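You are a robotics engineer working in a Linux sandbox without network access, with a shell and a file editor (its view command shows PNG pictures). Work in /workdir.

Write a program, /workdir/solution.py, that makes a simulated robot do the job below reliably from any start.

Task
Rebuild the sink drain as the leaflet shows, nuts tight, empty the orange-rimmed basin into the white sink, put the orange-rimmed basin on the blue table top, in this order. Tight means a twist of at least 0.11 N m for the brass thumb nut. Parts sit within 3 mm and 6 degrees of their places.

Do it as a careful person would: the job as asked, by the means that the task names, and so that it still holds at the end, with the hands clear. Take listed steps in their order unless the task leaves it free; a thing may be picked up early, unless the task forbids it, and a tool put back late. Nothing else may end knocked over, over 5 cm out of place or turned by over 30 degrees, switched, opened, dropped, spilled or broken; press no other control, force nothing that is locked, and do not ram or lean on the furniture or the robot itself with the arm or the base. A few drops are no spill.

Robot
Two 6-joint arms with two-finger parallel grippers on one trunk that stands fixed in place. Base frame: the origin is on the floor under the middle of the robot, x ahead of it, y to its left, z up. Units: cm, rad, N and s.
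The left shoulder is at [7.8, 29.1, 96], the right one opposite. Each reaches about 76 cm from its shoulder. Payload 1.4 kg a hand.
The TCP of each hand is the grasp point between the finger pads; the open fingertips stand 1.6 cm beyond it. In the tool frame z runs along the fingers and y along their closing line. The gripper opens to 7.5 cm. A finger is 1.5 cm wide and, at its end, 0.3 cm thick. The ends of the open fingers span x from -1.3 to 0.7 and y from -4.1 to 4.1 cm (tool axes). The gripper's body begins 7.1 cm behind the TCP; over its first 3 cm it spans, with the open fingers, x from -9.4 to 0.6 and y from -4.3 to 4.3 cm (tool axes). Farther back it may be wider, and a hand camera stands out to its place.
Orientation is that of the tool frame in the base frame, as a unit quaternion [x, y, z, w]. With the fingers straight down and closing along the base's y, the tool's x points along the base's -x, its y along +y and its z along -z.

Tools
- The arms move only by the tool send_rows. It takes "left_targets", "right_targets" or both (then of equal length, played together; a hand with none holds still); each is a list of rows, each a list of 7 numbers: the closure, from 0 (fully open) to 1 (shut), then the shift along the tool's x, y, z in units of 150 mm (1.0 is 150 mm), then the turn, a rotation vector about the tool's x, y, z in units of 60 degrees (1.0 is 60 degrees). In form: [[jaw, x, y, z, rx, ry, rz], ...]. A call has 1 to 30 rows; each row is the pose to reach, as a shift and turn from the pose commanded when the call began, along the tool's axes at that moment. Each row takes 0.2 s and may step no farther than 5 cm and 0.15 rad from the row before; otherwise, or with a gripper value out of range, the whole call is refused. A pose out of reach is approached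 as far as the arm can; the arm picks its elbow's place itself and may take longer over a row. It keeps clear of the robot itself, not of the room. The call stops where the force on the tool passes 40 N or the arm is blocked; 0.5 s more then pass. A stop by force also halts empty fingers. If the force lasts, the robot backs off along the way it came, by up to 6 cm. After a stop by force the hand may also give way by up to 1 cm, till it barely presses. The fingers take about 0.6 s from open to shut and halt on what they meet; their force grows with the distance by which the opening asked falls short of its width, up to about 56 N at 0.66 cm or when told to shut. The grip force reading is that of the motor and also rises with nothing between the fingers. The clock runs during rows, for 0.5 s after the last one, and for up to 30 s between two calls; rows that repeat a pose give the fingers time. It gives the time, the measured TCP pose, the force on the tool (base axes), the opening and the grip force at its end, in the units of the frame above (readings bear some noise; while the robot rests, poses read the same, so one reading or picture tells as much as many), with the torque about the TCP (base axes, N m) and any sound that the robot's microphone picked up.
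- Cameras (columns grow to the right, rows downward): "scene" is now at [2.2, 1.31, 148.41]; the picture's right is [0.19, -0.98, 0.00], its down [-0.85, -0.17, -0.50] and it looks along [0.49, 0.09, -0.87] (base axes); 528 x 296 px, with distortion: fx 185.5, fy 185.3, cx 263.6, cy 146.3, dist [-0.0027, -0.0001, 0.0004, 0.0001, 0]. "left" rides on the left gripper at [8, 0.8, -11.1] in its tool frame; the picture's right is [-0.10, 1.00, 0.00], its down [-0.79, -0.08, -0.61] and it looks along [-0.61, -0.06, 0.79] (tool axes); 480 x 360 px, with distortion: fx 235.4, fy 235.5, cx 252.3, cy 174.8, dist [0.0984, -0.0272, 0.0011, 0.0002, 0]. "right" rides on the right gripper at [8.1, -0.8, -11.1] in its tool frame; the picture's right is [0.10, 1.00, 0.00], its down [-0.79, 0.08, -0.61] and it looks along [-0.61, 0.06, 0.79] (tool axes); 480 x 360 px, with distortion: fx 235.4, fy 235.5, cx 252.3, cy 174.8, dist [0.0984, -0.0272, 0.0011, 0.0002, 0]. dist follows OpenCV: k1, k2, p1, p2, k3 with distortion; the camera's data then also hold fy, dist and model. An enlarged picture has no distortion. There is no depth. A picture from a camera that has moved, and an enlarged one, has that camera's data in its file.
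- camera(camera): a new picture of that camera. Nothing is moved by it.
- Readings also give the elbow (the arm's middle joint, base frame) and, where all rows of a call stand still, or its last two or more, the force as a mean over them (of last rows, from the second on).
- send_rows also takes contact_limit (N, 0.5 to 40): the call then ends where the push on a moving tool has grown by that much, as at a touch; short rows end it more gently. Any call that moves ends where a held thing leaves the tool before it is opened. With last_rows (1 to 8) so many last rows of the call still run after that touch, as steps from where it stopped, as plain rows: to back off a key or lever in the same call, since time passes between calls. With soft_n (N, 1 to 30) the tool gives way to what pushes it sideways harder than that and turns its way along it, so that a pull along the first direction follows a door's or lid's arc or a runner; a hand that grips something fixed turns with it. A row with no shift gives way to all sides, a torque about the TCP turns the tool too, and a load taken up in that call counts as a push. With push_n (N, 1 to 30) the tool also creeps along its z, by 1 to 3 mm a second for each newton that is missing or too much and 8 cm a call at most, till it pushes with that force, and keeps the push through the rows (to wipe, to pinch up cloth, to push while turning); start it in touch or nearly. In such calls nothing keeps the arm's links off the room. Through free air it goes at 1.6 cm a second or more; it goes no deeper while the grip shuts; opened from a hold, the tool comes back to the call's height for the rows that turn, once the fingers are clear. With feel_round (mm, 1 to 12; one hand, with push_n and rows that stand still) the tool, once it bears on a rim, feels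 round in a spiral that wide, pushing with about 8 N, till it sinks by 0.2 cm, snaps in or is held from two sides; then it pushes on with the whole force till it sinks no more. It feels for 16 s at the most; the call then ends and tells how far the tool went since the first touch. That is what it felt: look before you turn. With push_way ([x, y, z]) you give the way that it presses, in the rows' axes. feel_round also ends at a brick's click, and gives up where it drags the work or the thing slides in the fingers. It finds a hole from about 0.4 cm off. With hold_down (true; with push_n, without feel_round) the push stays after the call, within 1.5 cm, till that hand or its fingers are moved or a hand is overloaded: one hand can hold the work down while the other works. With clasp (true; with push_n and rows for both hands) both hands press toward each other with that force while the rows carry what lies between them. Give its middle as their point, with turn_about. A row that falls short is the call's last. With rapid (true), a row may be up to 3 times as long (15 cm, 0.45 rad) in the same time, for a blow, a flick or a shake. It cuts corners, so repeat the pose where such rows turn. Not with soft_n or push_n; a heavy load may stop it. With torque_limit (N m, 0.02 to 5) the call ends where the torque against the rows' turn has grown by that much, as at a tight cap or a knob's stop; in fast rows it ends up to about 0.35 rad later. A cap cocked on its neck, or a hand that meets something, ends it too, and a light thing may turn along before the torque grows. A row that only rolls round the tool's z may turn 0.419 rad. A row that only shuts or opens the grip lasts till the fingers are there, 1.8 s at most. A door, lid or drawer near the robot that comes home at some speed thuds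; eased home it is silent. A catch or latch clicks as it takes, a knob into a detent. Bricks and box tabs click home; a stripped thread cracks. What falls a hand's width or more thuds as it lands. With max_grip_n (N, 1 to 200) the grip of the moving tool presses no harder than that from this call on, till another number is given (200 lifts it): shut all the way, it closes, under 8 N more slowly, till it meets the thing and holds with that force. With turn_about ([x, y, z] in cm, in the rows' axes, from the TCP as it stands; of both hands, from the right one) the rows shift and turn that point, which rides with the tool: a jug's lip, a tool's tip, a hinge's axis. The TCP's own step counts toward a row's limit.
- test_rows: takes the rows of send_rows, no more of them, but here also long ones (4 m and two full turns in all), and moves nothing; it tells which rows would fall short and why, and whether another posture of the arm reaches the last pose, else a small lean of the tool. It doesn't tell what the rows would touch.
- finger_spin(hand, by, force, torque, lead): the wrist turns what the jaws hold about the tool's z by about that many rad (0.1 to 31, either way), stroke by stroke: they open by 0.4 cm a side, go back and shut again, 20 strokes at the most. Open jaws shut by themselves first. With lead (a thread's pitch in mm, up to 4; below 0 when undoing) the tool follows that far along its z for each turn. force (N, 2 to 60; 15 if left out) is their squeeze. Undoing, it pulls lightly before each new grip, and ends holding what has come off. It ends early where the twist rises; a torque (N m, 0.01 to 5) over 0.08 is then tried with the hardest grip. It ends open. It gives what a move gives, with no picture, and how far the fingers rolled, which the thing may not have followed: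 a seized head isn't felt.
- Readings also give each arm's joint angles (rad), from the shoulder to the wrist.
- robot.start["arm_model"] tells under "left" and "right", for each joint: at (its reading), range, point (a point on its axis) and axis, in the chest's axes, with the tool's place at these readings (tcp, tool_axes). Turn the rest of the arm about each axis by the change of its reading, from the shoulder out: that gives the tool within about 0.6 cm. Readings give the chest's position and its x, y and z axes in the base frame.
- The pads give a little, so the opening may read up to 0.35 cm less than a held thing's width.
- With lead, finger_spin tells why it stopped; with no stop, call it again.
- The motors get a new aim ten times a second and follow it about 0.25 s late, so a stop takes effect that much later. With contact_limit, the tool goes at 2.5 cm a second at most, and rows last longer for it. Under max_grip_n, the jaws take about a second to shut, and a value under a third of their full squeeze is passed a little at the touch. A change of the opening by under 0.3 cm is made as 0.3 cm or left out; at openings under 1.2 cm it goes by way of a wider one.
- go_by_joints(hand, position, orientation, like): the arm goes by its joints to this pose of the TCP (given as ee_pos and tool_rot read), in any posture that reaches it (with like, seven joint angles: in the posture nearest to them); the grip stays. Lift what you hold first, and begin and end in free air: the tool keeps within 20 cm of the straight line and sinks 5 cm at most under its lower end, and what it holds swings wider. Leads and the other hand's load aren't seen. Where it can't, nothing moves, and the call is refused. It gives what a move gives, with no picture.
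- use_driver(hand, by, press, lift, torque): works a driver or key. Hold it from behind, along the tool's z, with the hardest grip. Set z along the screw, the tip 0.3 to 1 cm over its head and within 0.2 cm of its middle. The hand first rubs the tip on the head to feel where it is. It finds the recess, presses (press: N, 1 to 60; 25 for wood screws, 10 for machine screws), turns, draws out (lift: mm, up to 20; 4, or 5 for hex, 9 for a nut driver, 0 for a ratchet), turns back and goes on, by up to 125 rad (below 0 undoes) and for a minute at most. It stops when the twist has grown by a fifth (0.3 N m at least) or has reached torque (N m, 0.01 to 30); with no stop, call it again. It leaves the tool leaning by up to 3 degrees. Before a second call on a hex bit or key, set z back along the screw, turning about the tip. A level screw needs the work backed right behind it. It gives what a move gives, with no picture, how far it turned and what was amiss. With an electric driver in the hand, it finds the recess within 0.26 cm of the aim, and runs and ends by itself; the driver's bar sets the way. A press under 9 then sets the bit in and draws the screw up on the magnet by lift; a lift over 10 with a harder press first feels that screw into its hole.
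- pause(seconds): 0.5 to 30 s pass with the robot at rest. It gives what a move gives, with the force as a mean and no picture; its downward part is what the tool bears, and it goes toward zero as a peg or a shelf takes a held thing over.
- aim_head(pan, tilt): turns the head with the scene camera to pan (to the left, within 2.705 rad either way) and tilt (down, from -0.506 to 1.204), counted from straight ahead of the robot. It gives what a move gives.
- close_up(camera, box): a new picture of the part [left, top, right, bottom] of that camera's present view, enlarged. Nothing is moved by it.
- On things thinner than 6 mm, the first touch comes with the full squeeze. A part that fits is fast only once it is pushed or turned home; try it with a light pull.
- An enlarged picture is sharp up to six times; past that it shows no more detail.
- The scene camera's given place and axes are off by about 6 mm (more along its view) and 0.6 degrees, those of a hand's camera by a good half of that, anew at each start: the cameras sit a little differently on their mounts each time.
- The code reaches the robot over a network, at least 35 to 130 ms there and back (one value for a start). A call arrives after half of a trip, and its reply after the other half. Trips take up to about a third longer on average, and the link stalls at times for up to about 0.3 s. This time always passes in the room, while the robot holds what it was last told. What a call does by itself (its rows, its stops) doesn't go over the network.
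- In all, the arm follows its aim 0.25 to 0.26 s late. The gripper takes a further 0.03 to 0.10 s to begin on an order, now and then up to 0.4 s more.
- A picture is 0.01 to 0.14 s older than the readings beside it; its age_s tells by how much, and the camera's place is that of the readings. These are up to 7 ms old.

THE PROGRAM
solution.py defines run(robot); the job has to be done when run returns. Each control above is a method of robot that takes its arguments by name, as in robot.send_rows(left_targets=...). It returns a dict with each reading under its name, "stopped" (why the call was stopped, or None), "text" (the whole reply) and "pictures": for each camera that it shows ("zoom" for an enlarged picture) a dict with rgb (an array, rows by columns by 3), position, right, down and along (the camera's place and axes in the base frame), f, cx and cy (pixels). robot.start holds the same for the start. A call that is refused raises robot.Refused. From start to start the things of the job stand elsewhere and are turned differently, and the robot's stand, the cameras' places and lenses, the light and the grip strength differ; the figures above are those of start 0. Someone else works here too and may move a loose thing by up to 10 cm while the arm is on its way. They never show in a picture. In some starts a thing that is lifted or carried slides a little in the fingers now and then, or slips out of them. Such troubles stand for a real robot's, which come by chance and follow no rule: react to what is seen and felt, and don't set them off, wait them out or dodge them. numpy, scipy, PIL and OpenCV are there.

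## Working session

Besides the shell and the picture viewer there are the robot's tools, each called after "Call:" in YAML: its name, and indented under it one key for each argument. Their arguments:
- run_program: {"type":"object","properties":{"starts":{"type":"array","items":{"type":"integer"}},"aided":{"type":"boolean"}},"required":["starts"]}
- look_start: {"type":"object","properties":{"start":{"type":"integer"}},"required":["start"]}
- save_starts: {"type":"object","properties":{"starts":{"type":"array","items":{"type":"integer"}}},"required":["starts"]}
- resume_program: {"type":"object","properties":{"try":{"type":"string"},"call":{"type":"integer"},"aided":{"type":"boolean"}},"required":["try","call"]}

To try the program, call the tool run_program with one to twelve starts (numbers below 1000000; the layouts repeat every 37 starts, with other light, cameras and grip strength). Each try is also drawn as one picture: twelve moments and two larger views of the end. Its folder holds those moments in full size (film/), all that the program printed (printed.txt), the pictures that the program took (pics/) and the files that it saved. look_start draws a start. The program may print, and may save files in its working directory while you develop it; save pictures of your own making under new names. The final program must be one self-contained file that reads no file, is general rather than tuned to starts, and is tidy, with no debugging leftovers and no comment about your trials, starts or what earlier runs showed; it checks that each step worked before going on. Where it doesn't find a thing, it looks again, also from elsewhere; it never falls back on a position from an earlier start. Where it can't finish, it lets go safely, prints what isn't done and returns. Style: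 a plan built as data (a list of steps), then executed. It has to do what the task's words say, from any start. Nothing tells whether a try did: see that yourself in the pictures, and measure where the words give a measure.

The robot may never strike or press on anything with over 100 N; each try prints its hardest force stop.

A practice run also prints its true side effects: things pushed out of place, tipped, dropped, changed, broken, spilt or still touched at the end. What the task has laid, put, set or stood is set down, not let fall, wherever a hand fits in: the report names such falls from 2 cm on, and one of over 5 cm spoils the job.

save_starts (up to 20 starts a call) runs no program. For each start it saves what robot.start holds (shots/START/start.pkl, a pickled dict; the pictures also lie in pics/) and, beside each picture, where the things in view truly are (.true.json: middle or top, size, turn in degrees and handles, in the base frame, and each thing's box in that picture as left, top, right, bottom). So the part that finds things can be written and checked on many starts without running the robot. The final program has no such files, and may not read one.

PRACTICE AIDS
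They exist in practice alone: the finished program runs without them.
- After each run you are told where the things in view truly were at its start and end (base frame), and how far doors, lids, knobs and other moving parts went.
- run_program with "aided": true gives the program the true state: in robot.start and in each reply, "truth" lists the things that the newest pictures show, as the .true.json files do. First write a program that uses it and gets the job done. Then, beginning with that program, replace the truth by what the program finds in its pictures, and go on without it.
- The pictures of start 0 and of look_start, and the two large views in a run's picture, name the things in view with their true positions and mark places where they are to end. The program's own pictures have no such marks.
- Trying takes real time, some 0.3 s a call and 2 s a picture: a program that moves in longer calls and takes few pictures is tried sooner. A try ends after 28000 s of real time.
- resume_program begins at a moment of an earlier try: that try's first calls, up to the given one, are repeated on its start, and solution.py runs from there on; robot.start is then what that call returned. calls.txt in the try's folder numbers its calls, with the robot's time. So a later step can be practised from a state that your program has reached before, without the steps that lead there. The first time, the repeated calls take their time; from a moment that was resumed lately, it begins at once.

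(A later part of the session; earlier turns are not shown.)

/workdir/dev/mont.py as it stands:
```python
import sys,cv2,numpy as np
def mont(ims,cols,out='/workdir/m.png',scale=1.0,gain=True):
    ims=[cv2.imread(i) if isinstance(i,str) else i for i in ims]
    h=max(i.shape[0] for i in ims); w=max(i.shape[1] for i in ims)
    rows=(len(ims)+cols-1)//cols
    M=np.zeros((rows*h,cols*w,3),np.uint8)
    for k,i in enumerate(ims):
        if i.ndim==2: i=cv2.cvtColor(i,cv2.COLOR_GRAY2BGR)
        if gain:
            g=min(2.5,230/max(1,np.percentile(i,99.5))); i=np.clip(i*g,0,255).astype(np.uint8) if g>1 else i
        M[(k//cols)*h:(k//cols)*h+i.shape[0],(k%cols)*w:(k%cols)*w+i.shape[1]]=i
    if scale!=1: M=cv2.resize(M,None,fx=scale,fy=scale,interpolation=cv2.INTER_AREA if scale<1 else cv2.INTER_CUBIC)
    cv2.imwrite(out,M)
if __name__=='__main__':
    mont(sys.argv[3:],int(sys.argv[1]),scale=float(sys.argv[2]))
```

```bash
cd /workdir; for d in runs/0{28,29,30,31,32,39}_start*; do [ -f $d/lines.txt ] && echo "$d: $(grep -E 'set_gap . (3.90|1.60)' $d/lines.txt | grep funnel | sed -E 's/.*set_gap . //; s/funnel.*t([0-9]+)$/t\1/' | tr '\n' ';')"; done; cd dev; cat ana.py | head -60; python3 ana.py 39.7 "41,42,44,45" 2 1.0
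```

```text
runs/028_start0: 3.90 -> 3.52 0N t1;1.60 -> 1.63 0N t0;
runs/028_start3: 
runs/029_start1: 
runs/029_start11: 
runs/029_start12: 
runs/029_start2: 
runs/029_start4: 
runs/029_start9: 
runs/030_start11: 
runs/030_start12: 
runs/030_start16: 
runs/030_start18: 3.90 -> 3.45 0N t0;
runs/030_start2: 
runs/030_start3: 
runs/030_start5: 3.90 -> 3.72 0N t0;1.60 -> 1.58 0N t0;3.90 -> 3.79 0N t3;1.60 -> 1.63 0N t0;3.90 -> 3.65 0N t0;1.60 -> 1.56 0N t0;
runs/030_start9: 
runs/031_start11: 
runs/031_start12: 
runs/031_start16: 
runs/031_start18: 3.90 -> 3.49 0N t1;1.60 -> 1.57 0N t0;
runs/031_start2: 
runs/031_start3: 3.90 -> 3.47 0N t1;1.60 -> 1.65 0N t0;
runs/031_start5: 3.90 -> 3.43 0N t0;1.60 -> 1.58 0N t0;
runs/031_start9: 
runs/039_start0: 3.90 -> 3.54 0N t2;1.60 -> 1.56 0N t0;
runs/039_start1: 3.90 -> 3.63 0N t0;1.60 -> 1.65 0N t0;3.90 -> 3.89 0N t2;1.60 -> 1.58 0N t0;3.90 -> 3.86 0N t0;1.60 -> 1.65 0N t0;3.90 -> 3.93 0N t2;1.60 -> 1.55 0N t0;3.90 -> 3.76 0N t0;1.60 -> 1.65 0N t0;3.90 -> 3.93 0N t2;1.60 -> 1.65 0N t0;3.90 -> 3.89 0N t1;1.60 -> 1.58 0N t0;
runs/039_start10: 
runs/039_start2: 
runs/039_start4: 
runs/039_start6: 
runs/039_start7: 3.90 -> 3.65 0N t2;1.60 -> 2.94 44N t6;
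runs/039_start8: 
from prog import *
import pickle,glob,json,sys,os
from mont import mont
np.set_printoptions(precision=2,suppress=True,linewidth=200)
def unpack(x): return Pose(x[1],x[2]) if isinstance(x,tuple) and len(x)==3 and isinstance(x[0],str) else x
def rundir(d):
    a=str(d).split('.'); return glob.glob('/workdir/runs/%03d_start%s'%(int(a[0]),a[1] if len(a)>1 else '*'))[0]
class Run:
    def __init__(s,d=-1):
        s.dir=rundir(d)
        s.__dict__.update(pickle.load(open(s.dir+'/log.pkl','rb'))); s.pics=sorted(glob.glob(s.dir+'/pics/*.png'),key=lambda f:int(os.path.basename(f).split('_')[0]))
        s.off=len(s.pics)-getattr(s,'npic',len(s.pics))
    def bgr(s,i): return cv2.imread(s.pics[i+s.off])
    def pic(s,i):
        p=json.load(open(s.pics[i+s.off][:-4]+'.json')); p['rgb']=s.bgr(i)[:,:,::-1]; return p
    def view(s,m):
        v=View(s.pic(m['index']),m['white']); v.__dict__.update({k:unpack(x) for k,x in m.items()}); return v
def show(v): return (255*(v.image[:,:,::-1]/max(.6,np.percentile(v.image,99))).clip(0,1)**.8).astype(np.uint8)
def draw(v,kind,pose,im=None,rims=None,col=(0,0,255)):
    im=show(v) if im is None else im
    P=pose(outline(kind,pose,v.camera.p)[0])
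    for u in v.pixels(P[v.sees(P)]): cv2.circle(im,tuple(np.int32(u*16).tolist()),10,col,-1,cv2.LINE_AA,4)
    return im
def pics(R,idx,cols=4,scale=0.7):
    ims=[]
    for i in idx:
        F=[f for f in R.fits if f['view']['index']==i]
        if F:
            v=R.view(F[-1]['view']); im=show(v); last={f['kind']:f for f in F}
            for f in last.values(): draw(R.view(f['view']),f['kind'],unpack(f['pose']),im,f['rims'] and [Rim(*r) for r in f['rims']],(0,0,255) if f['support']>.6 else (255,0,255))
        else: im=show(View(R.pic(i)))
        cv2.putText(im,str(i),(3,22),0,0.8,(0,255,0),2); ims.append(im)
    mont(ims,cols,scale=scale,gain=False)
if __name__=='__main__':
    pics(Run(sys.argv[1]),eval('np.r_[%s]'%sys.argv[2]),int(sys.argv[3]) if len(sys.argv)>3 else 4,float(sys.argv[4]) if len(sys.argv)>4 else 0.7)
```

View /workdir/m.png

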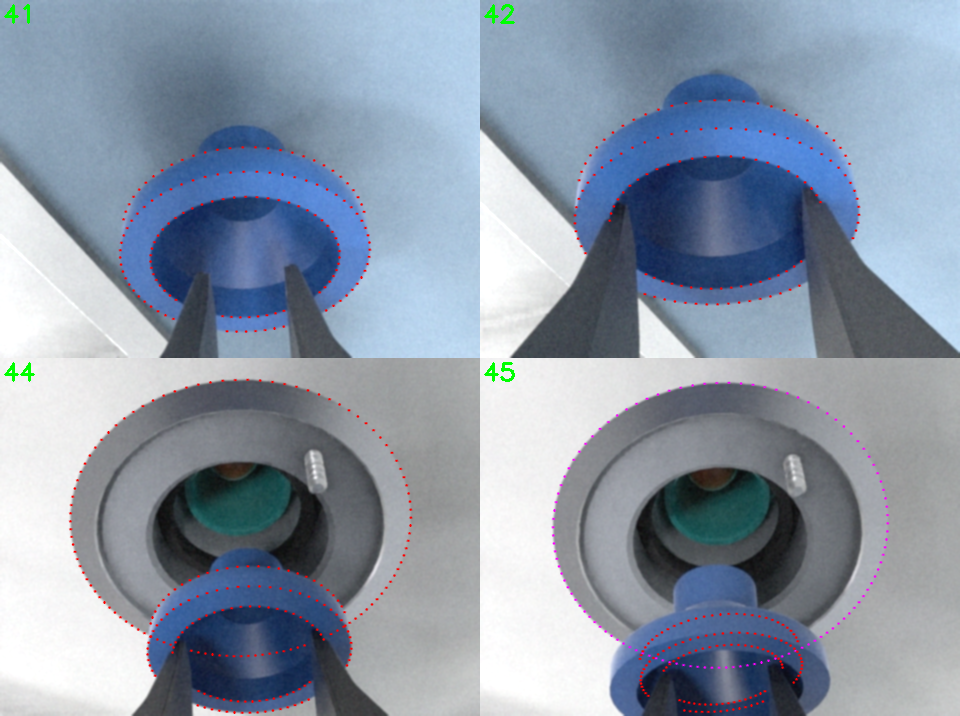

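```bash
cd /workdir; grep -v "fit#" runs/039_start1/lines.txt | awk '/===== put in the dip funnel/,/===== put in the hair/' | grep -v "let_go\|> take" | cut -c1-200 | grep -B1 -A2 "set_gap l 3.90" | head -50; for d in runs/030_start5 runs/031_start5 runs/031_start3 runs/031_start18 runs/030_start18 runs/028_start0 runs/039_start0; do echo $d; grep -v "fit#" $d/lines.txt | grep -E "best_hand  funnel|set_gap . 3.90" -B1 | grep -v "> take\|^--" | cut -c1-170| head -9; done
```

```text
[160 246s p41] creep l tip [64.61 15.46 76.73] miss [0.15 0.06 0.14] F [-0.  1.  0.] gap 1.65  funnel[63.4 16.7 75.7] y-51.0 t0
[161 248s p41] set_gap l 3.90 -> 3.63 0N funnel[63.5 16.6 75.8] y-50.0 t0
[163 249s p42] sight_held True p42 moved [ 0.51 -0.04  0.16] held [63.9  15.66 74.03] ax[ 1.9 -0.5] yaw -0.1 funnel[62.9 16.8 75.8] y-50.0 t2
[163 249s p42] < take = L  funnel[62.9 16.8 75.8] y-50.0 t2
--
[178 277s p45] creep l tip [64.12 16.17 76.79] miss [ 0.05 -0.06  0.1 ] F [0. 1. 0.] gap 1.65  funnel[62.9 17.3 75.7] y-53.0 t0
[179 278s p45] set_gap l 3.90 -> 3.89 0N funnel[63.3 17.2 75.7] y-59.0 t2
[179 278s p45] TROUBLE the fingers missed the funnel funnel[63.3 17.2 75.7] y-59.0 t2
[180 280s p45] set_gap l 1.60 -> 1.58 0N funnel[63.3 17.2 75.7] y-59.0 t0
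--
[192 302s p48] creep l tip [64.68 16.09 77.12] miss [-0.1  -0.06 -0.24] F [-0.  0.  0.] gap 1.58  funnel[63.3 17.2 75.7] y-59.0 t0
[193 303s p48] set_gap l 3.90 -> 3.86 0N funnel[63.7 17.2 75.7] y-59.0 t0
[193 303s p48] TROUBLE the fingers missed the funnel funnel[63.7 17.2 75.7] y-59.0 t0
[194 304s p48] set_gap l 1.60 -> 1.65 0N funnel[63.7 17.2 75.7] y-59.0 t0
--
[206 326s p51] creep l tip [65.03 16.05 76.95] miss [-0.05 -0.   -0.06] F [0. 1. 0.] gap 1.65  funnel[63.7 17.2 75.7] y-59.0 t0
[207 327s p51] set_gap l 3.90 -> 3.93 0N funnel[64.  17.2 75.7] y-59.0 t2
[207 327s p51] TROUBLE the fingers missed the funnel funnel[64.  17.2 75.7] y-59.0 t2
[208 329s p51] set_gap l 1.60 -> 1.55 0N funnel[64.  17.2 75.7] y-59.0 t0
--
[220 351s p54] creep l tip [65.45 15.99 76.86] miss [-0.11  0.01  0.02] F [-1.  0.  0.] gap 1.55  funnel[64.  17.2 75.7] y-59.0 t0
[221 352s p54] set_gap l 3.90 -> 3.76 0N funnel[64.3 17.1 75.7] y-58.0 t0
[221 352s p54] TROUBLE the fingers missed the funnel funnel[64.3 17.1 75.7] y-58.0 t0
[222 354s p54] set_gap l 1.60 -> 1.65 0N funnel[64.3 17.1 75.7] y-58.0 t0
--
[234 376s p57] creep l tip [65.68 15.95 76.78] miss [ 0.04 -0.02  0.11] F [-2.  1.  0.] gap 1.65  funnel[64.3 17.1 75.7] y-58.0 t0
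[235 377s p57] set_gap l 3.90 -> 3.93 0N funnel[64.7 17.2 75.7] y-60.0 t2
[235 377s p57] TROUBLE the fingers missed the funnel funnel[64.7 17.2 75.7] y-60.0 t2
[236 378s p57] set_gap l 1.60 -> 1.65 0N funnel[65.1 18.  75.7] y-61.0 t0
--
[248 401s p60] creep l tip [66.19 16.91 76.82] miss [0.07 0.07 0.07] F [-3.  0.  2.] gap 1.65  funnel[64.9 18.1 75.7] y-64.0 t0
[249 402s p60] set_gap l 3.90 -> 3.89 0N funnel[65.4 18.  75.7] y-58.0 t1
[249 402s p60] TROUBLE the fingers missed the funnel funnel[65.4 18.  75.7] y-58.0 t1
[250 404s p60] set_gap l 1.60 -> 1.58 0N funnel[65.4 18.  75.7] y-58.0 t0
runs/030_start5
[146 245s p39] < best_hand  funnel P[59.15  8.55 74.  ] t0.00 [46.16 -9.57 67.  ] = (L (0.21 -0.38 0.55))  funnel[60.   8.3 75.7] y28.0 t0
[155 261s p41] creep l tip [59.4   8.86 77.17] miss [-0.06  0.05 -0.14] F [ 0. -0.  0.] gap 1.63  funnel[60.   8.3 75.7] y28.0 t0
[156 262s p41] set_gap l 3.90 -> 3.72 0N funnel[60.1  8.3 75.7] y29.0 t0
[161 272s p42] < best_hand  funnel P[58.42  8.92 74.  ] t0.00 [46.16 -9.57 67.  ] = (L (0.13 -0.38 0.50))  funnel[59.3  8.7 75.7] y29.0 t0
[166 289s p43] < best_hand  funnel P[58.42  8.93 74.  ] t0.00 [46.16 -9.57 67.  ] = (L (0.13 -0.38 0.50))  funnel[59.3  8.7 75.7] y29.0 t0
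[175 305s p45] creep l tip [58.51  9.29 77.1 ] miss [ 0.03  0.01 -0.04] F [-0. -1.  2.] gap 1.58  funnel[59.3  8.7 75.7] y29.0 t0
[176 306s p45] set_gap l 3.90 -> 3.79 0N funnel[59.5  8.4 75.8] y29.0 t3
[180 315s p46] < best_hand  funnel P[58.48  8.63 74.  ] t0.00 [46.16 -9.57 67.  ] = (L (0.14 -0.39 0.50))  funnel[59.3  8.4 75.7] y29.0 t0
[189 330s p48] creep l tip [58.55  8.95 76.98] miss [0.07 0.06 0.07] F [-2.  0. -1.] gap 1.63  funnel[59.3  8.4 75.7] y29.0 t0
runs/031_start5
[153 252s p42] < best_hand  funnel P[59.13  8.56 74.  ] t0.00 [46.16 -9.57 67.  ] = (L (0.21 -0.38 0.55))  funnel[60.   8.3 75.7] y28.0 t0
[162 268s p44] creep l tip [59.34  8.88 77.05] miss [ 0.05 -0.01  0.02] F [-4.  0.  0.] gap 1.56  funnel[60.   8.3 75.7] y28.0 t0
[163 273s p44] set_gap l 3.90 -> 3.43 0N funnel[60.2  8.3 75.8] y29.0 t0
runs/031_start3
[142 223s p39] < best_hand  funnel P[24.11 49.42 74.  ] t0.00 [46.94  5.67 67.  ] = (L (0.10 1.42 0.30))  funnel[24.5 49.  75.7] y68.0 t0
[150 233s p41] creep l tip [23.78 50.06 77.3 ] miss [-0.02  0.08  0.03] F [-1.  0.  2.] gap 1.57  funnel[24.5 49.  75.7] y68.0 t0
[151 239s p41] set_gap l 3.90 -> 3.47 0N funnel[24.3 49.  75.7] y67.0 t1
runs/031_start18
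[142 231s p39] < best_hand  funnel P[38.12 50.18 74.  ] t0.00 [42.57  4.87 67.  ] = (L (0.04 0.56 0.35))  funnel[37.4 49.8 75.7] y16.0 t0
[150 241s p41] creep l tip [37.76 49.56 77.18] miss [ 0.02 -0.08  0.02] F [-3. -1.  0.] gap 1.60  funnel[37.4 49.8 75.7] y16.0 t0
[151 247s p41] set_gap l 3.90 -> 3.49 0N funnel[37.5 49.8 75.7] y16.0 t1
runs/030_start18
[143 232s p39] < best_hand  funnel P[38.14 50.17 74.  ] t0.00 [42.57  4.85 67.  ] = (L (0.04 0.56 0.35))  funnel[37.4 49.8 75.7] y16.0 t0
[151 242s p41] creep l tip [37.87 49.57 77.27] miss [-0.07 -0.02 -0.04] F [0. 1. 0.] gap 1.54  funnel[37.4 49.8 75.7] y16.0 t0
[152 248s p41] set_gap l 3.90 -> 3.45 0N funnel[37.4 49.7 75.7] y15.0 t0
[163 260s p44] > set_aside  L [42.57  4.85 67.  ]
[163 260s p44] < best_hand  funnel P[32.47  4.85 67.  ] t0.00 [42.57  4.85 67.  ] = (R (0.03 0.92 0.35))  funnel[41.7  5.  68.8] y-64.0 t1
[163 260s p44] < best_hand  funnel P[33.83  9.9  67.  ] t0.00 [42.57  4.85 67.  ] = (R (0.03 0.96 0.35))  funnel[41.7  5.  68.8] y-64.0 t1
[163 260s p44] < best_hand  funnel P[33.83 -0.2  67.  ] t0.00 [42.57  4.85 67.  ] = (R (0.03 0.82 0.35))  funnel[41.7  5.  68.8] y-64.0 t1
[163 260s p44] < best_hand  funnel P[37.52 13.6  67.  ] t0.00 [42.57  4.85 67.  ] = (R (0.03 0.94 0.35))  funnel[41.7  5.  68.8] y-64.0 t1
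[163 260s p44] < best_hand  funnel P[37.52 -3.9  67.  ] t0.00 [42.57  4.85 67.  ] = (L (0.04 -0.82 0.35))  funnel[41.7  5.  68.8] y-64.0 t1
runs/028_start0
[149 245s p44] < best_hand  funnel P[50.63 26.37 74.  ] t0.00 [46.74 -4.3  67.  ] = (L (0.04 -0.08 0.35))  funnel[50.5 25.8 75.7] y-98.0 t0
[157 259s p46] creep l tip [50.09 26.57 77.1 ] miss [0.02 0.04 0.03] F [-4. -1.  0.] gap 1.56  funnel[50.5 25.8 75.7] y-98.0 t0
[158 260s p46] set_gap l 3.90 -> 3.52 0N funnel[50.5 25.7 75.7] y-97.0 t1
runs/039_start0
[152 254s p39] < best_hand  funnel P[47.35 21.26 74.  ] t0.00 [46.75 -4.3  67.  ] = (L (0.04 -0.21 0.35))  funnel[47.2 20.6 75.7] y-98.0 t0
[160 267s p41] creep l tip [46.77 21.42 77.19] miss [ 0.04  0.02 -0.03] F [-1.  0.  0.] gap 1.61  funnel[47.2 20.6 75.7] y-98.0 t0
[161 268s p41] set_gap l 3.90 -> 3.54 0N funnel[47.2 20.7 75.8] y-101.0 t2
```

```bash
cd /workdir; grep -v "fit#" runs/039_start1/lines.txt | awk '/===== put in the dip funnel/,/===== put in the hair/' | grep -E "best_hand|sight_part|TROUBLE|survey" | cut -c1-200 | head -14; cd dev;  python3 ana.py 39.1 "40,41,42,45" 2 1.0
```

```text
[151 231s p39] survey grate[56.7 35.9] sieve[40.7 47.6] funnel[64.9 15.5] nut[32.5 19.9] nut[37.8 34.4] funnel[63.4 16.7 75.7] y-51.0 t0
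[151 231s p39] < best_hand  funnel P[64.86 15.52 74.  ] t0.00 [48.03 -6.36 67.  ] = (L (0.33 -0.24 0.60))  funnel[63.4 16.7 75.7] y-51.0 t0
[154 241s p40] < sight_part L funnel P[64.86 15.52 74.  ] t0.00 1.00 = P[64.54 15.63 73.9 ] t0.01  funnel[63.4 16.7 75.7] y-51.0 t0
[158 244s p41] < sight_part L funnel P[64.54 15.63 73.9 ] t0.01 0.30 = P[64.48 15.59 73.87] t0.01  funnel[63.4 16.7 75.7] y-51.0 t0
[164 252s p42] TROUBLE the funnel slipped out of the fingers funnel[62.9 17.3 75.7] y-53.0 t0
[169 262s p43] survey grate[56.7 35.9] sieve[40.7 47.6] funnel[64.3 16.1] nut[32.5 19.9] nut[37.8 34.4] funnel[62.9 17.3 75.7] y-53.0 t0
[169 262s p43] < best_hand  funnel P[64.29 16.09 74.  ] t0.00 [48.03 -6.36 67.  ] = (L (0.30 -0.23 0.60))  funnel[62.9 17.3 75.7] y-53.0 t0
[172 272s p44] < sight_part L funnel P[64.29 16.09 74.  ] t0.00 1.00 = P[63.96 16.21 73.89] t0.01  funnel[62.9 17.3 75.7] y-53.0 t0
[176 275s p45] < sight_part L funnel P[63.96 16.21 73.89] t0.01 0.30 = P[63.88 16.18 73.9 ] t0.01  funnel[62.9 17.3 75.7] y-53.0 t0
[179 278s p45] TROUBLE the fingers missed the funnel funnel[63.3 17.2 75.7] y-59.0 t2
[183 287s p46] survey grate[56.7 35.9] sieve[40.7 47.6] funnel[64.7 16. ] nut[32.5 19.9] nut[37.8 34.4] funnel[63.3 17.2 75.7] y-59.0 t0
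[183 287s p46] < best_hand  funnel P[64.67 16.   74.  ] t0.00 [48.03 -6.36 67.  ] = (L (0.31 -0.23 0.60))  funnel[63.3 17.2 75.7] y-59.0 t0
[186 296s p47] < sight_part L funnel P[64.67 16.   74.  ] t0.00 1.00 = P[64.37 16.14 73.89] t0.01  funnel[63.3 17.2 75.7] y-59.0 t0
[190 300s p48] < sight_part L funnel P[64.37 16.14 73.89] t0.01 0.30 = P[64.3  16.1  73.88] t0.01  funnel[63.3 17.2 75.7] y-59.0 t0
```

View /workdir/m.png

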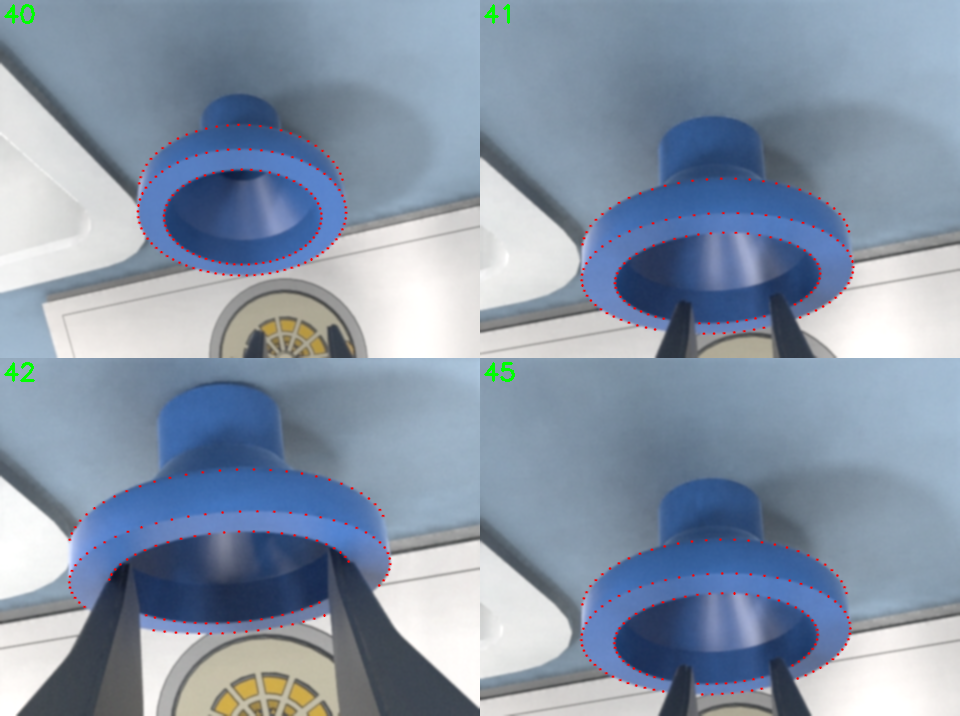

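```bash
cd /workdir; for s in 0 1 2 4 6 7 8 10; do echo "== $s"; grep -v "fit#" runs/039_start$s/lines.txt | awk '/===== put in the trap/,/===== put in the float/' | grep "< let_go" | tail -1 | sed -E 's/.*None//'; grep -v "fit#" runs/039_start$s/lines.txt | awk '/===== put in the float/,/===== put in the seal/' | grep -E "> lower_in|< lower_in|set_gap . (1.95|2.35|1.20)|< let_go" | head -6 | sed -E 's/^\[[0-9]+ ([0-9]+)s p[0-9]+\]/\1/; s/ y-?[0-9.]+ t[0-9]+//; s/set_gap . //' | tr '\n' '|'; echo; done; cat dev/dbg.py | head -80
```

```text
== 0
  cup[46.9 -5.  61.3] y96.0 t0
164 > lower_in  L [0. 0. 0.] -0.30 -4.30|187 < lower_in = None  ball[46.8 -4.9 63.3]|188 1.95 -> 2.09 8N ball[46.8 -4.9 63.2]|189 2.35 -> 2.37 0N ball[46.3 -5.  60.8]|190 1.20 -> 1.38 0N ball[46.7 -5.  60.8]|193 < let_go = None  ball[46.7 -5.  60.8]|
== 1
  cup[46.9 -5.  61.3] y-37.0 t0
153 > lower_in  L [0. 0. 0.] -0.31 -4.30|171 < lower_in = None  ball[46.8 -4.9 63.5]|172 1.95 -> 2.08 15N ball[46.7 -4.8 63.4]|173 2.35 -> 2.15 0N ball[46.6 -5.3 60.8]|174 1.20 -> 1.25 0N ball[46.6 -5.3 60.8]|177 < let_go = None  ball[46.6 -5.3 60.8]|
== 2
  cup[51.8 -5.  61.3] y-2.0 t0
166 > lower_in  L [0. 0. 0.] -0.29 -4.30|184 < lower_in = None  ball[51.9 -5.1 63.7]|185 1.95 -> 2.09 8N ball[52.  -5.2 63.7]|186 2.35 -> 2.41 0N ball[51.6 -4.8 60.8]|188 1.20 -> 1.21 0N ball[51.6 -4.8 60.8]|190 < let_go = None  ball[51.6 -4.8 60.8]|
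== 4
  cup[ 51.9 -10.   61.3] y-1.0 t0
164 > lower_in  L [0. 0. 0.] -0.30 -4.00|182 < lower_in = None  ball[ 51.9 -10.1  64. ]|183 1.95 -> 2.08 8N ball[ 51.9 -10.   64. ]|184 2.35 -> 2.40 0N ball[ 52.3 -10.3  60.8]|186 1.20 -> 1.20 0N ball[ 52.3 -10.3  60.8]|188 < let_go = None  ball[ 52.3 -10.3  60.8]|
== 6
  cup[42.  -0.1 61.3] y-131.0 t0
155 > lower_in  L [0. 0. 0.] -0.31 -4.30|177 < lower_in = None  ball[41.9 -0.1 63.4]|178 1.95 -> 2.06 16N ball[41.9 -0.1 63.4]|179 2.35 -> 2.37 0N ball[41.9 -0.1 60.8]|180 1.20 -> 1.17 0N ball[41.9 -0.1 60.8]|183 < let_go = None  ball[41.9 -0.1 60.8]|
== 7
  cup[46.9 -5.1 61.3] y28.0 t0
150 > lower_in  L [0. 0. 0.] -0.30 -4.30|172 < lower_in = None  ball[46.7 -5.  63.5]|173 1.95 -> 2.10 8N ball[46.6 -5.  63.3]|174 2.35 -> 2.44 0N ball[46.6 -5.  60.8]|176 1.20 -> 1.24 0N ball[46.6 -5.  60.8]|178 < let_go = None  ball[46.6 -5.  60.8]|
== 8
  cup[42.  -0.1 61.3] y-150.0 t0
161 > lower_in  L [0. 0. 0.] -0.30 -4.30|181 < lower_in = None  ball[42.1 -0.1 63.8]|182 1.95 -> 2.08 8N ball[42.1 -0.1 63.8]|184 2.35 -> 2.32 0N ball[41.4 -0.1 60.8]|185 1.20 -> 1.20 0N ball[41.4 -0.1 60.8]|188 < let_go = None  ball[41.4 -0.1 60.8]|
== 10
  cup[41.9  5.  61.3] y28.0 t0
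153 > lower_in  L [0. 0. 0.] -0.37 -4.30|173 < lower_in = None  ball[41.8  5.  63.6]|174 1.95 -> 2.08 8N ball[41.9  5.  63.6]|175 2.35 -> 2.30 0N ball[41.9  4.9 60.8]|176 1.20 -> 1.19 0N ball[41.9  4.9 60.8]|179 < let_go = None  ball[41.9  4.9 60.8]|

# ================= development wrapper (not part of the final program)
import pickle, time, traceback, copy
np.set_printoptions(precision=2, suppress=True, linewidth=220)
CALLS, FITS, NPIC, CHECK = [], [], [3], {}
_call = Link.call
def call(self, control, **a):
    r = _call(self, control, **a)
    for p in r.get('pictures', {}).values():
        p['index'] = NPIC[0]; NPIC[0] += 1
    extra = [l for l in r['text'].split('\n') if not l.startswith(('left_', 'right_', 'chest', 'head', 'clock')) and 'joints allow' not in l and not (l.startswith('stops so far') and ';' not in l)] if 'left_ee_pos' in r else []
    CALLS.append((control, a, {k: v for k, v in r.items() if k not in ('pictures',)}))
    if extra: say('  >>', control, '; '.join(extra)[:260])
    return r
Link.call = call
def clock(): return next((c[2]['clock'] for c in CALLS[::-1] if 'clock' in c[2]), 0)
LINES = []
def say(*a, loud=False):
    line = '[%d %.0fs p%d] ' % (len(CALLS), clock(), NPIC[0] - 1) + ' '.join(str(x) if not isinstance(x, float) else '%.2f' % x for x in a)
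    LINES.append(line)
    if loud or LOUD: print(line)
LOUD = False
_vinit = View.__init__
def vinit(self, picture, white=None):
    _vinit(self, picture, white); self.index = picture.get('index')
View.__init__ = vinit
_bal = View.balance
def bal(self, white): _bal(self, white); self.white = white
View.balance = bal
def pack(x):
    if isinstance(x, Pose): return ('Pose', x.p, x.R)
    return x
def meta(view): return {k: pack(v) for k, v in view.__dict__.items() if k not in ('raw', 'image')}
_fit = fit
def fit(view, kind, guess, spread, tilt=0.02, mask=None, pivot=None, rims=None):
    f = _fit(view, kind, guess, spread, tilt, mask, pivot)
    FITS.append(dict(view=meta(view), kind=kind, guess=pack(guess), spread=spread, tilt=tilt, rims=rims and [tuple(r.__dict__.values()) for r in rims], pose=pack(f.pose), support=f.support, seen=f.seen, error=f.error, call=len(CALLS)))
    LINES.append('      fit#%d p%s %s at %s d %s tilt %s sup %.2f seen %.2f err %.2f' % (len(FITS) - 1, view.index, kind, f.pose.p, f.pose.p - guess.p, np.degrees(f.pose.axis[:2]).round(1), f.support, f.seen, f.error))
    return f
def truth(link):
    T = {}
    for t in CALLS[-1][2].get('truth', []) if CALLS else link.first.get('truth', []):
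        n = t['name'].split()[-1]
        T[n + '2' if n in T else n] = t
    return T
def tr(link, n):
    t = truth(link).get(n)
    return None if t is None else (t['centre'], t['yaw'], t['tilt'])
def dump():
    pickle.dump(dict(calls=CALLS, fits=FITS, check=CHECK, npic=NPIC[0]), open('log.pkl', 'wb'))
    open('lines.txt', 'w').write('\n'.join(LINES) + '\n')
import base64, zlib
def freeze(x, memo):
    if isinstance(x, Link): return ('@link',)
    if type(x).__module__ == Pose.__module__ and not isinstance(x, type):
        if id(x) in memo: return ('@ref', id(x))
        memo[id(x)] = x
        return ('@obj', id(x), type(x).__name__, {k: freeze(v, memo) for k, v in x.__dict__.items()})
    if isinstance(x, dict): return {k: freeze(v, memo) for k, v in x.items()}
    if isinstance(x, list): return [freeze(v, memo) for v in x]
    if isinstance(x, tuple): return ('@tuple', [freeze(v, memo) for v in x])
    return x
def thaw(x, link, memo):
    if isinstance(x, tuple):
        if x[0] == '@link': return link
        if x[0] == '@ref': return memo[x[1]]
        if x[0] == '@tuple': return tuple(thaw(v, link, memo) for v in x[1])
        o = memo[x[1]] = object.__new__(globals()[x[2]]); o.__dict__.update({k: thaw(v, link, memo) for k, v in x[3].items()}); return o
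    if isinstance(x, dict): return {k: thaw(v, link, memo) for k, v in x.items()}
    if isinstance(x, list): return [thaw(v, link, memo) for v in x]
    return x
BASE = [0]
def checkpoint(name, site):
    CHECK[name] = dict(call=BASE[0] + len(CALLS), site=freeze(site, {}), last={k: v for k, v in site.link.last.items() if k not in ('pictures', 'text')},
                       first={'pictures': {c: dict(p, rgb=np.zeros(p['rgb'].shape, np.uint8)) for c, p in site.link.first['pictures'].items()}})
    say('CHECK', name, 'call', BASE[0] + len(CALLS))
STATE = None
def resumed(robot):
    c = pickle.loads(zlib.decompress(base64.b64decode(STATE))); link = Link(robot); link.first = dict(c['first'], truth=robot.start.get('truth', []))
    link.last = robot.start if 'left_ee_pos' in robot.start else c['last']; BASE[0] = c['call']
```

```bash
cd /workdir; cat dev/s3.py; for s in 0 1 2 4 6 7 8 10; do echo "== $s"; grep -v "fit#" runs/039_start$s/lines.txt | awk '/===== put in the float/,/===== put in the seal/' | awk '/< lower_in/{exit} {print}' > /tmp/x; grep -E "sight_held" /tmp/x | sed -E 's/.*moved (\[[^]]*\]).*/\1/' | tr '\n' ' '; grep "set_gap . 1.60" /tmp/x | sed -E 's/.*set_gap//; s/ball.*//'; tail -1 /tmp/x | cut -c1-200;  done
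```

```text
import dataclasses
VAR = [(.85, (1.95, 2.35)), (.85, (3.0,)), (.45, (1.95, 2.35)), (.45, (3.0,)), (.85, (1.95, 3.0)), (.45, (1.95, 3.0))]
def run(robot):
    try:
        site = Site(robot); CUR[0] = 'ball'
        find_drain(site); calibrate(site, 'left'); hand = site.hands['left']; site.survey()
        site.hands['right'].room = lambda pose: -1.0
        k = [k for k, (o, f) in enumerate(site.loose) if o == 'ball'][0]; out = []
        for n in range(12):
            ends, gaps = VAR[n % 6]; PARTS['ball'] = dataclasses.replace(PARTS['ball'], ends=ends, touch=1.1 - ends)
            try: take(site, 'ball', k, None)
            except Trouble: let_go(site, hand, 80); site.survey(); k = [k for k, (o, f) in enumerate(site.loose) if o == 'ball'][0]; continue
            foot = site.drain + [-9, 5, 0]; heading = hand.bearing(foot); hand.held = ball_holds(hand.held)[7]
            site.travel(hand, holding(hand.held, foot + 4 * UP, heading))
            for z, g in ((3.4, .5), (2.8, .5), (2.8, .5), (2.8, 0)): hand.creep(holding(hand.held, foot + z * UP, heading), hand.held.p, (g, g, g))
            hand.look(); a = np.array(truth(None)['ball']['centre']); hand.load = None
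            for gap in gaps: hand.set_gap(gap)
            b = np.array(truth(None)['ball']['centre']); site.link.call('pause', seconds=2.0); c = np.array(truth(None)['ball']['centre'])
            R = rot_z(heading); say('drop', n % 6, ((b - a) @ R).round(1), ((c - a) @ R)[:2].round(1)); out.append('%d:%s' % (n % 6, ((c - a) @ R)[:2].round(1)))
            site.loose.append(('ball', foot + np.r_[(c - a)[:2], 0])); k = len(site.loose) - 1
        say(*out, loud=True)
    except Exception:
        say(traceback.format_exc()[-900:], loud=True)
    finally: dump()
== 0
[-0.06 -0.   -0.1 ] [ 0.   -0.    0.02] [-0.02 -0.01  0.01]  l 1.60 -> 2.05 33N 
[111 187s p30] creep l tip [46.72 -4.31 63.29] miss [-0.02 -0.06  0.13] F [ 2. -2. -1.] gap 2.05 held [46.61 -4.29 62.53] ax[0.2 0.2] ball[46.8 -4.9 63.3] y-132.0 t0
== 1
[-0.14 -0.02  0.01] [0.01 0.   0.01] [-0.   -0.01 -0.01]  l 1.60 -> 2.01 49N 
[111 171s p30] creep l tip [47.92 -6.46 63.43] miss [0.06 0.02 0.19] F [ 0. -0. -0.] gap 2.01 held [47.79 -6.46 62.51] ax[0.1 0.2] ball[46.8 -4.9 63.5] y-37.0 t2
== 2
[ 0.   -0.   -0.41] [ 0.02 -0.    0.01] [-0.    0.   -0.01]  l 1.60 -> 2.04 30N 
[112 184s p30] creep l tip [51.12 -6.77 63.43] miss [-0.06  0.03 -0.11] F [0. 1. 1.] gap 2.04 held [50.74 -6.66 62.81] ax[-0.1  0.1] ball[51.9 -5.1 63.7] y-75.0 t11
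== 4
[0. 0. 0.] [ 0.03 -0.01 -0.02] [ 0.01  0.   -0.03]  l 1.60 -> 2.04 33N 
[115 182s p32] creep l tip [52.49 -9.48 63.86] miss [-0.14  0.13 -0.03] F [ 2. -1.  0.] gap 2.04 held [52.35 -9.45 63.03] ax[-0.6  0.4] ball[ 51.9 -10.1  64. ] y-72.0 t12
== 6
[ 0.15  0.02 -0.32] [-0.01 -0.02  0.05] [-0.01 -0.    0.03]  l 1.60 -> 2.03 40N 
[110 177s p30] creep l tip [41.96 -0.8  63.24] miss [-0.11  0.09  0.15] F [ 1. -1. -1.] gap 2.03 held [41.74 -0.73 62.55] ax[0.1 0.4] ball[41.9 -0.1 63.4] y-122.0 t4
== 7
[0. 0. 0.] [ 0.11 -0.03 -0.02] [ 0.05  0.01 -0.03]  l 1.60 -> 2.04 33N 
[111 172s p30] creep l tip [47.24 -5.09 63.38] miss [0.05 0.05 0.15] F [ 2. -1. -1.] gap 2.04 held [46.98 -5.03 62.52] ax[0.  0.2] ball[46.7 -5.  63.5] y162.0 t3
== 8
[0. 0. 0.] [ 0.29 -0.   -0.29] [-0.01 -0.    0.03]  l 1.60 -> 2.04 33N 
[113 181s p32] creep l tip [41.35  0.17 63.55] miss [-0.04  0.08 -0.28] F [ 2. -1.  0.] gap 2.04 held [40.98  0.28 62.91] ax[-0.1  0.3] ball[42.1 -0.1 63.8] y54.0 t9
== 10
[0. 0. 0.] [-0.02 -0.01 -0.07] [ 0.01 -0.01 -0.03]  l 1.60 -> 2.05 32N 
[112 173s p32] creep l tip [41.66  7.14 63.43] miss [-0.02 -0.06 -0.01] F [-1. -0.  0.] gap 2.05 held [41.7   7.1  62.68] ax[-0.1  0.1] ball[41.8  5.  63.6] y-17.0 t11
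```

```bash
cd /workdir; for d in runs/040_start*; do echo $d; grep " drop " $d/lines.txt | sed -E 's/.*drop//' | tr '\n' '|'; echo; done; grep -v "fit#" runs/040_start6/lines.txt | grep -B4 " drop [01] " | head -10 | cut -c1-190
```

```text
runs/040_start10
 0 [ 0.   0.  -2.8] [0. 0.]| 1 [ 0.   0.  -2.9] [0. 0.]| 2 [ 0.   0.  -2.9] [0. 0.]| 3 [ 0.   0.  -2.8] [0. 0.]| 4 [ 0.   0.  -2.6] [0. 0.]| 5 [ 0.1  0.1 -2.7] [0.1 0.1]| 0 [-0.1  0.  -2.7] [-0.1  0. ]| 1 [ 0.   0.  -2.6] [0. 0.]| 2 [ 0.1 -0.1 -2.8] [ 0.1 -0.1]| 3 [ 0.   0.  -2.9] [0. 0.]| 4 [ 0.   0.  -2.9] [0. 0.]| 5 [-0.1 -0.1 -2.9] [-0.1 -0.1]|
runs/040_start6
 0 [ 1.9 -2.  -2.7] [ 2.2 -2.3]| 1 [ 0.  0. -3.] [0. 0.]| 2 [ 2.2  1.6 -2.9] [2.7 2. ]| 3 [ 1.1 -1.2 -2.8] [ 1.1 -1.2]| 4 [-0.1 -0.1 -2.7] [-0.1 -0.1]| 5 [ 0.   0.  -2.8] [0. 0.]| 0 [ 0.   0.  -2.8] [0. 0.]| 1 [ 0.   0.  -2.8] [0. 0.]| 2 [ 0.   0.  -2.8] [0. 0.]| 3 [ 0.1 -0.1 -2.8] [ 0.1 -0.1]| 4 [ 0.   0.  -2.7] [0. 0.]| 5 [-0.1  0.1 -2.7] [-0.1  0.1]|
runs/040_start8
 0 [ 0.1  0.1 -2.9] [0.1 0.1]| 1 [ 0.1  0.1 -2.7] [0.1 0.1]| 2 [ 0.   0.  -2.8] [0. 0.]| 3 [ 0.   0.  -2.6] [0. 0.]| 4 [ 0.   0.  -2.8] [0. 0.]| 5 [ 0.1 -0.  -2.7] [ 0.1 -0. ]| 0 [-0.1  0.  -2.8] [-0.1  0. ]| 1 [ 0.   0.  -2.7] [0. 0.]| 2 [ 0.   0.  -2.6] [0. 0.]| 3 [ 0.   0.  -2.7] [0. 0.]| 4 [ 0.1 -0.1 -2.7] [ 0.1 -0.1]| 5 [ 0.   0.  -2.8] [0. 0.]|
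[42 74s p15] creep l tip [32.91  4.31 70.76] miss [-0.01 -0.02 -0.09] F [-1.  0.  1.] gap 2.03 held [32.77  4.44 69.89] ax[0.2 0.1] ball[32.9  5.3 70.8] y-147.0 t5
[43 74s p15] creep l tip [32.89  4.34 70.63] miss [ 0.01 -0.05  0.05] F [1. 1. 0.] gap 2.03 held [32.75  4.47 69.75] ax[ 0.1 -0. ] ball[32.9  5.3 70.6] y-147.0 t5
[45 76s p16] set_gap l 1.95 -> 2.06 15N ball[32.9  5.3 70.6] y-147.0 t5
[46 77s p16] set_gap l 2.35 -> 2.37 0N ball[32.9  2.5 67.9] y155.0 t129
[47 80s p16] drop 0 [ 1.9 -2.  -2.7] [ 2.2 -2.3]
--
[62 93s p19] creep l tip [32.82  4.4  70.72] miss [-0.09  0.05 -0.11] F [-1. -0. -1.] gap 2.03 held [32.85  4.37 69.91] ax[-0.2  0.2] ball[32.9  5.2 71. ] y164.0 t149
[63 94s p19] creep l tip [32.82  4.4  70.73] miss [-0.09  0.05 -0.12] F [-1.  0.  0.] gap 2.03 held [32.85  4.37 69.92] ax[-0.2  0.2] ball[32.9  5.2 71. ] y164.0 t149
[64 95s p19] creep l tip [32.8   4.4  70.61] miss [-0.07  0.05 -0.  ] F [ 2.  1. -0.] gap 2.03 held [32.83  4.37 69.8 ] ax[-0.2  0.2] ball[32.9  5.2 70.9] y164.0 t149
[66 96s p20] set_gap l 3.00 -> 3.02 0N ball[32.9  5.2 67.9] y164.0 t149
```

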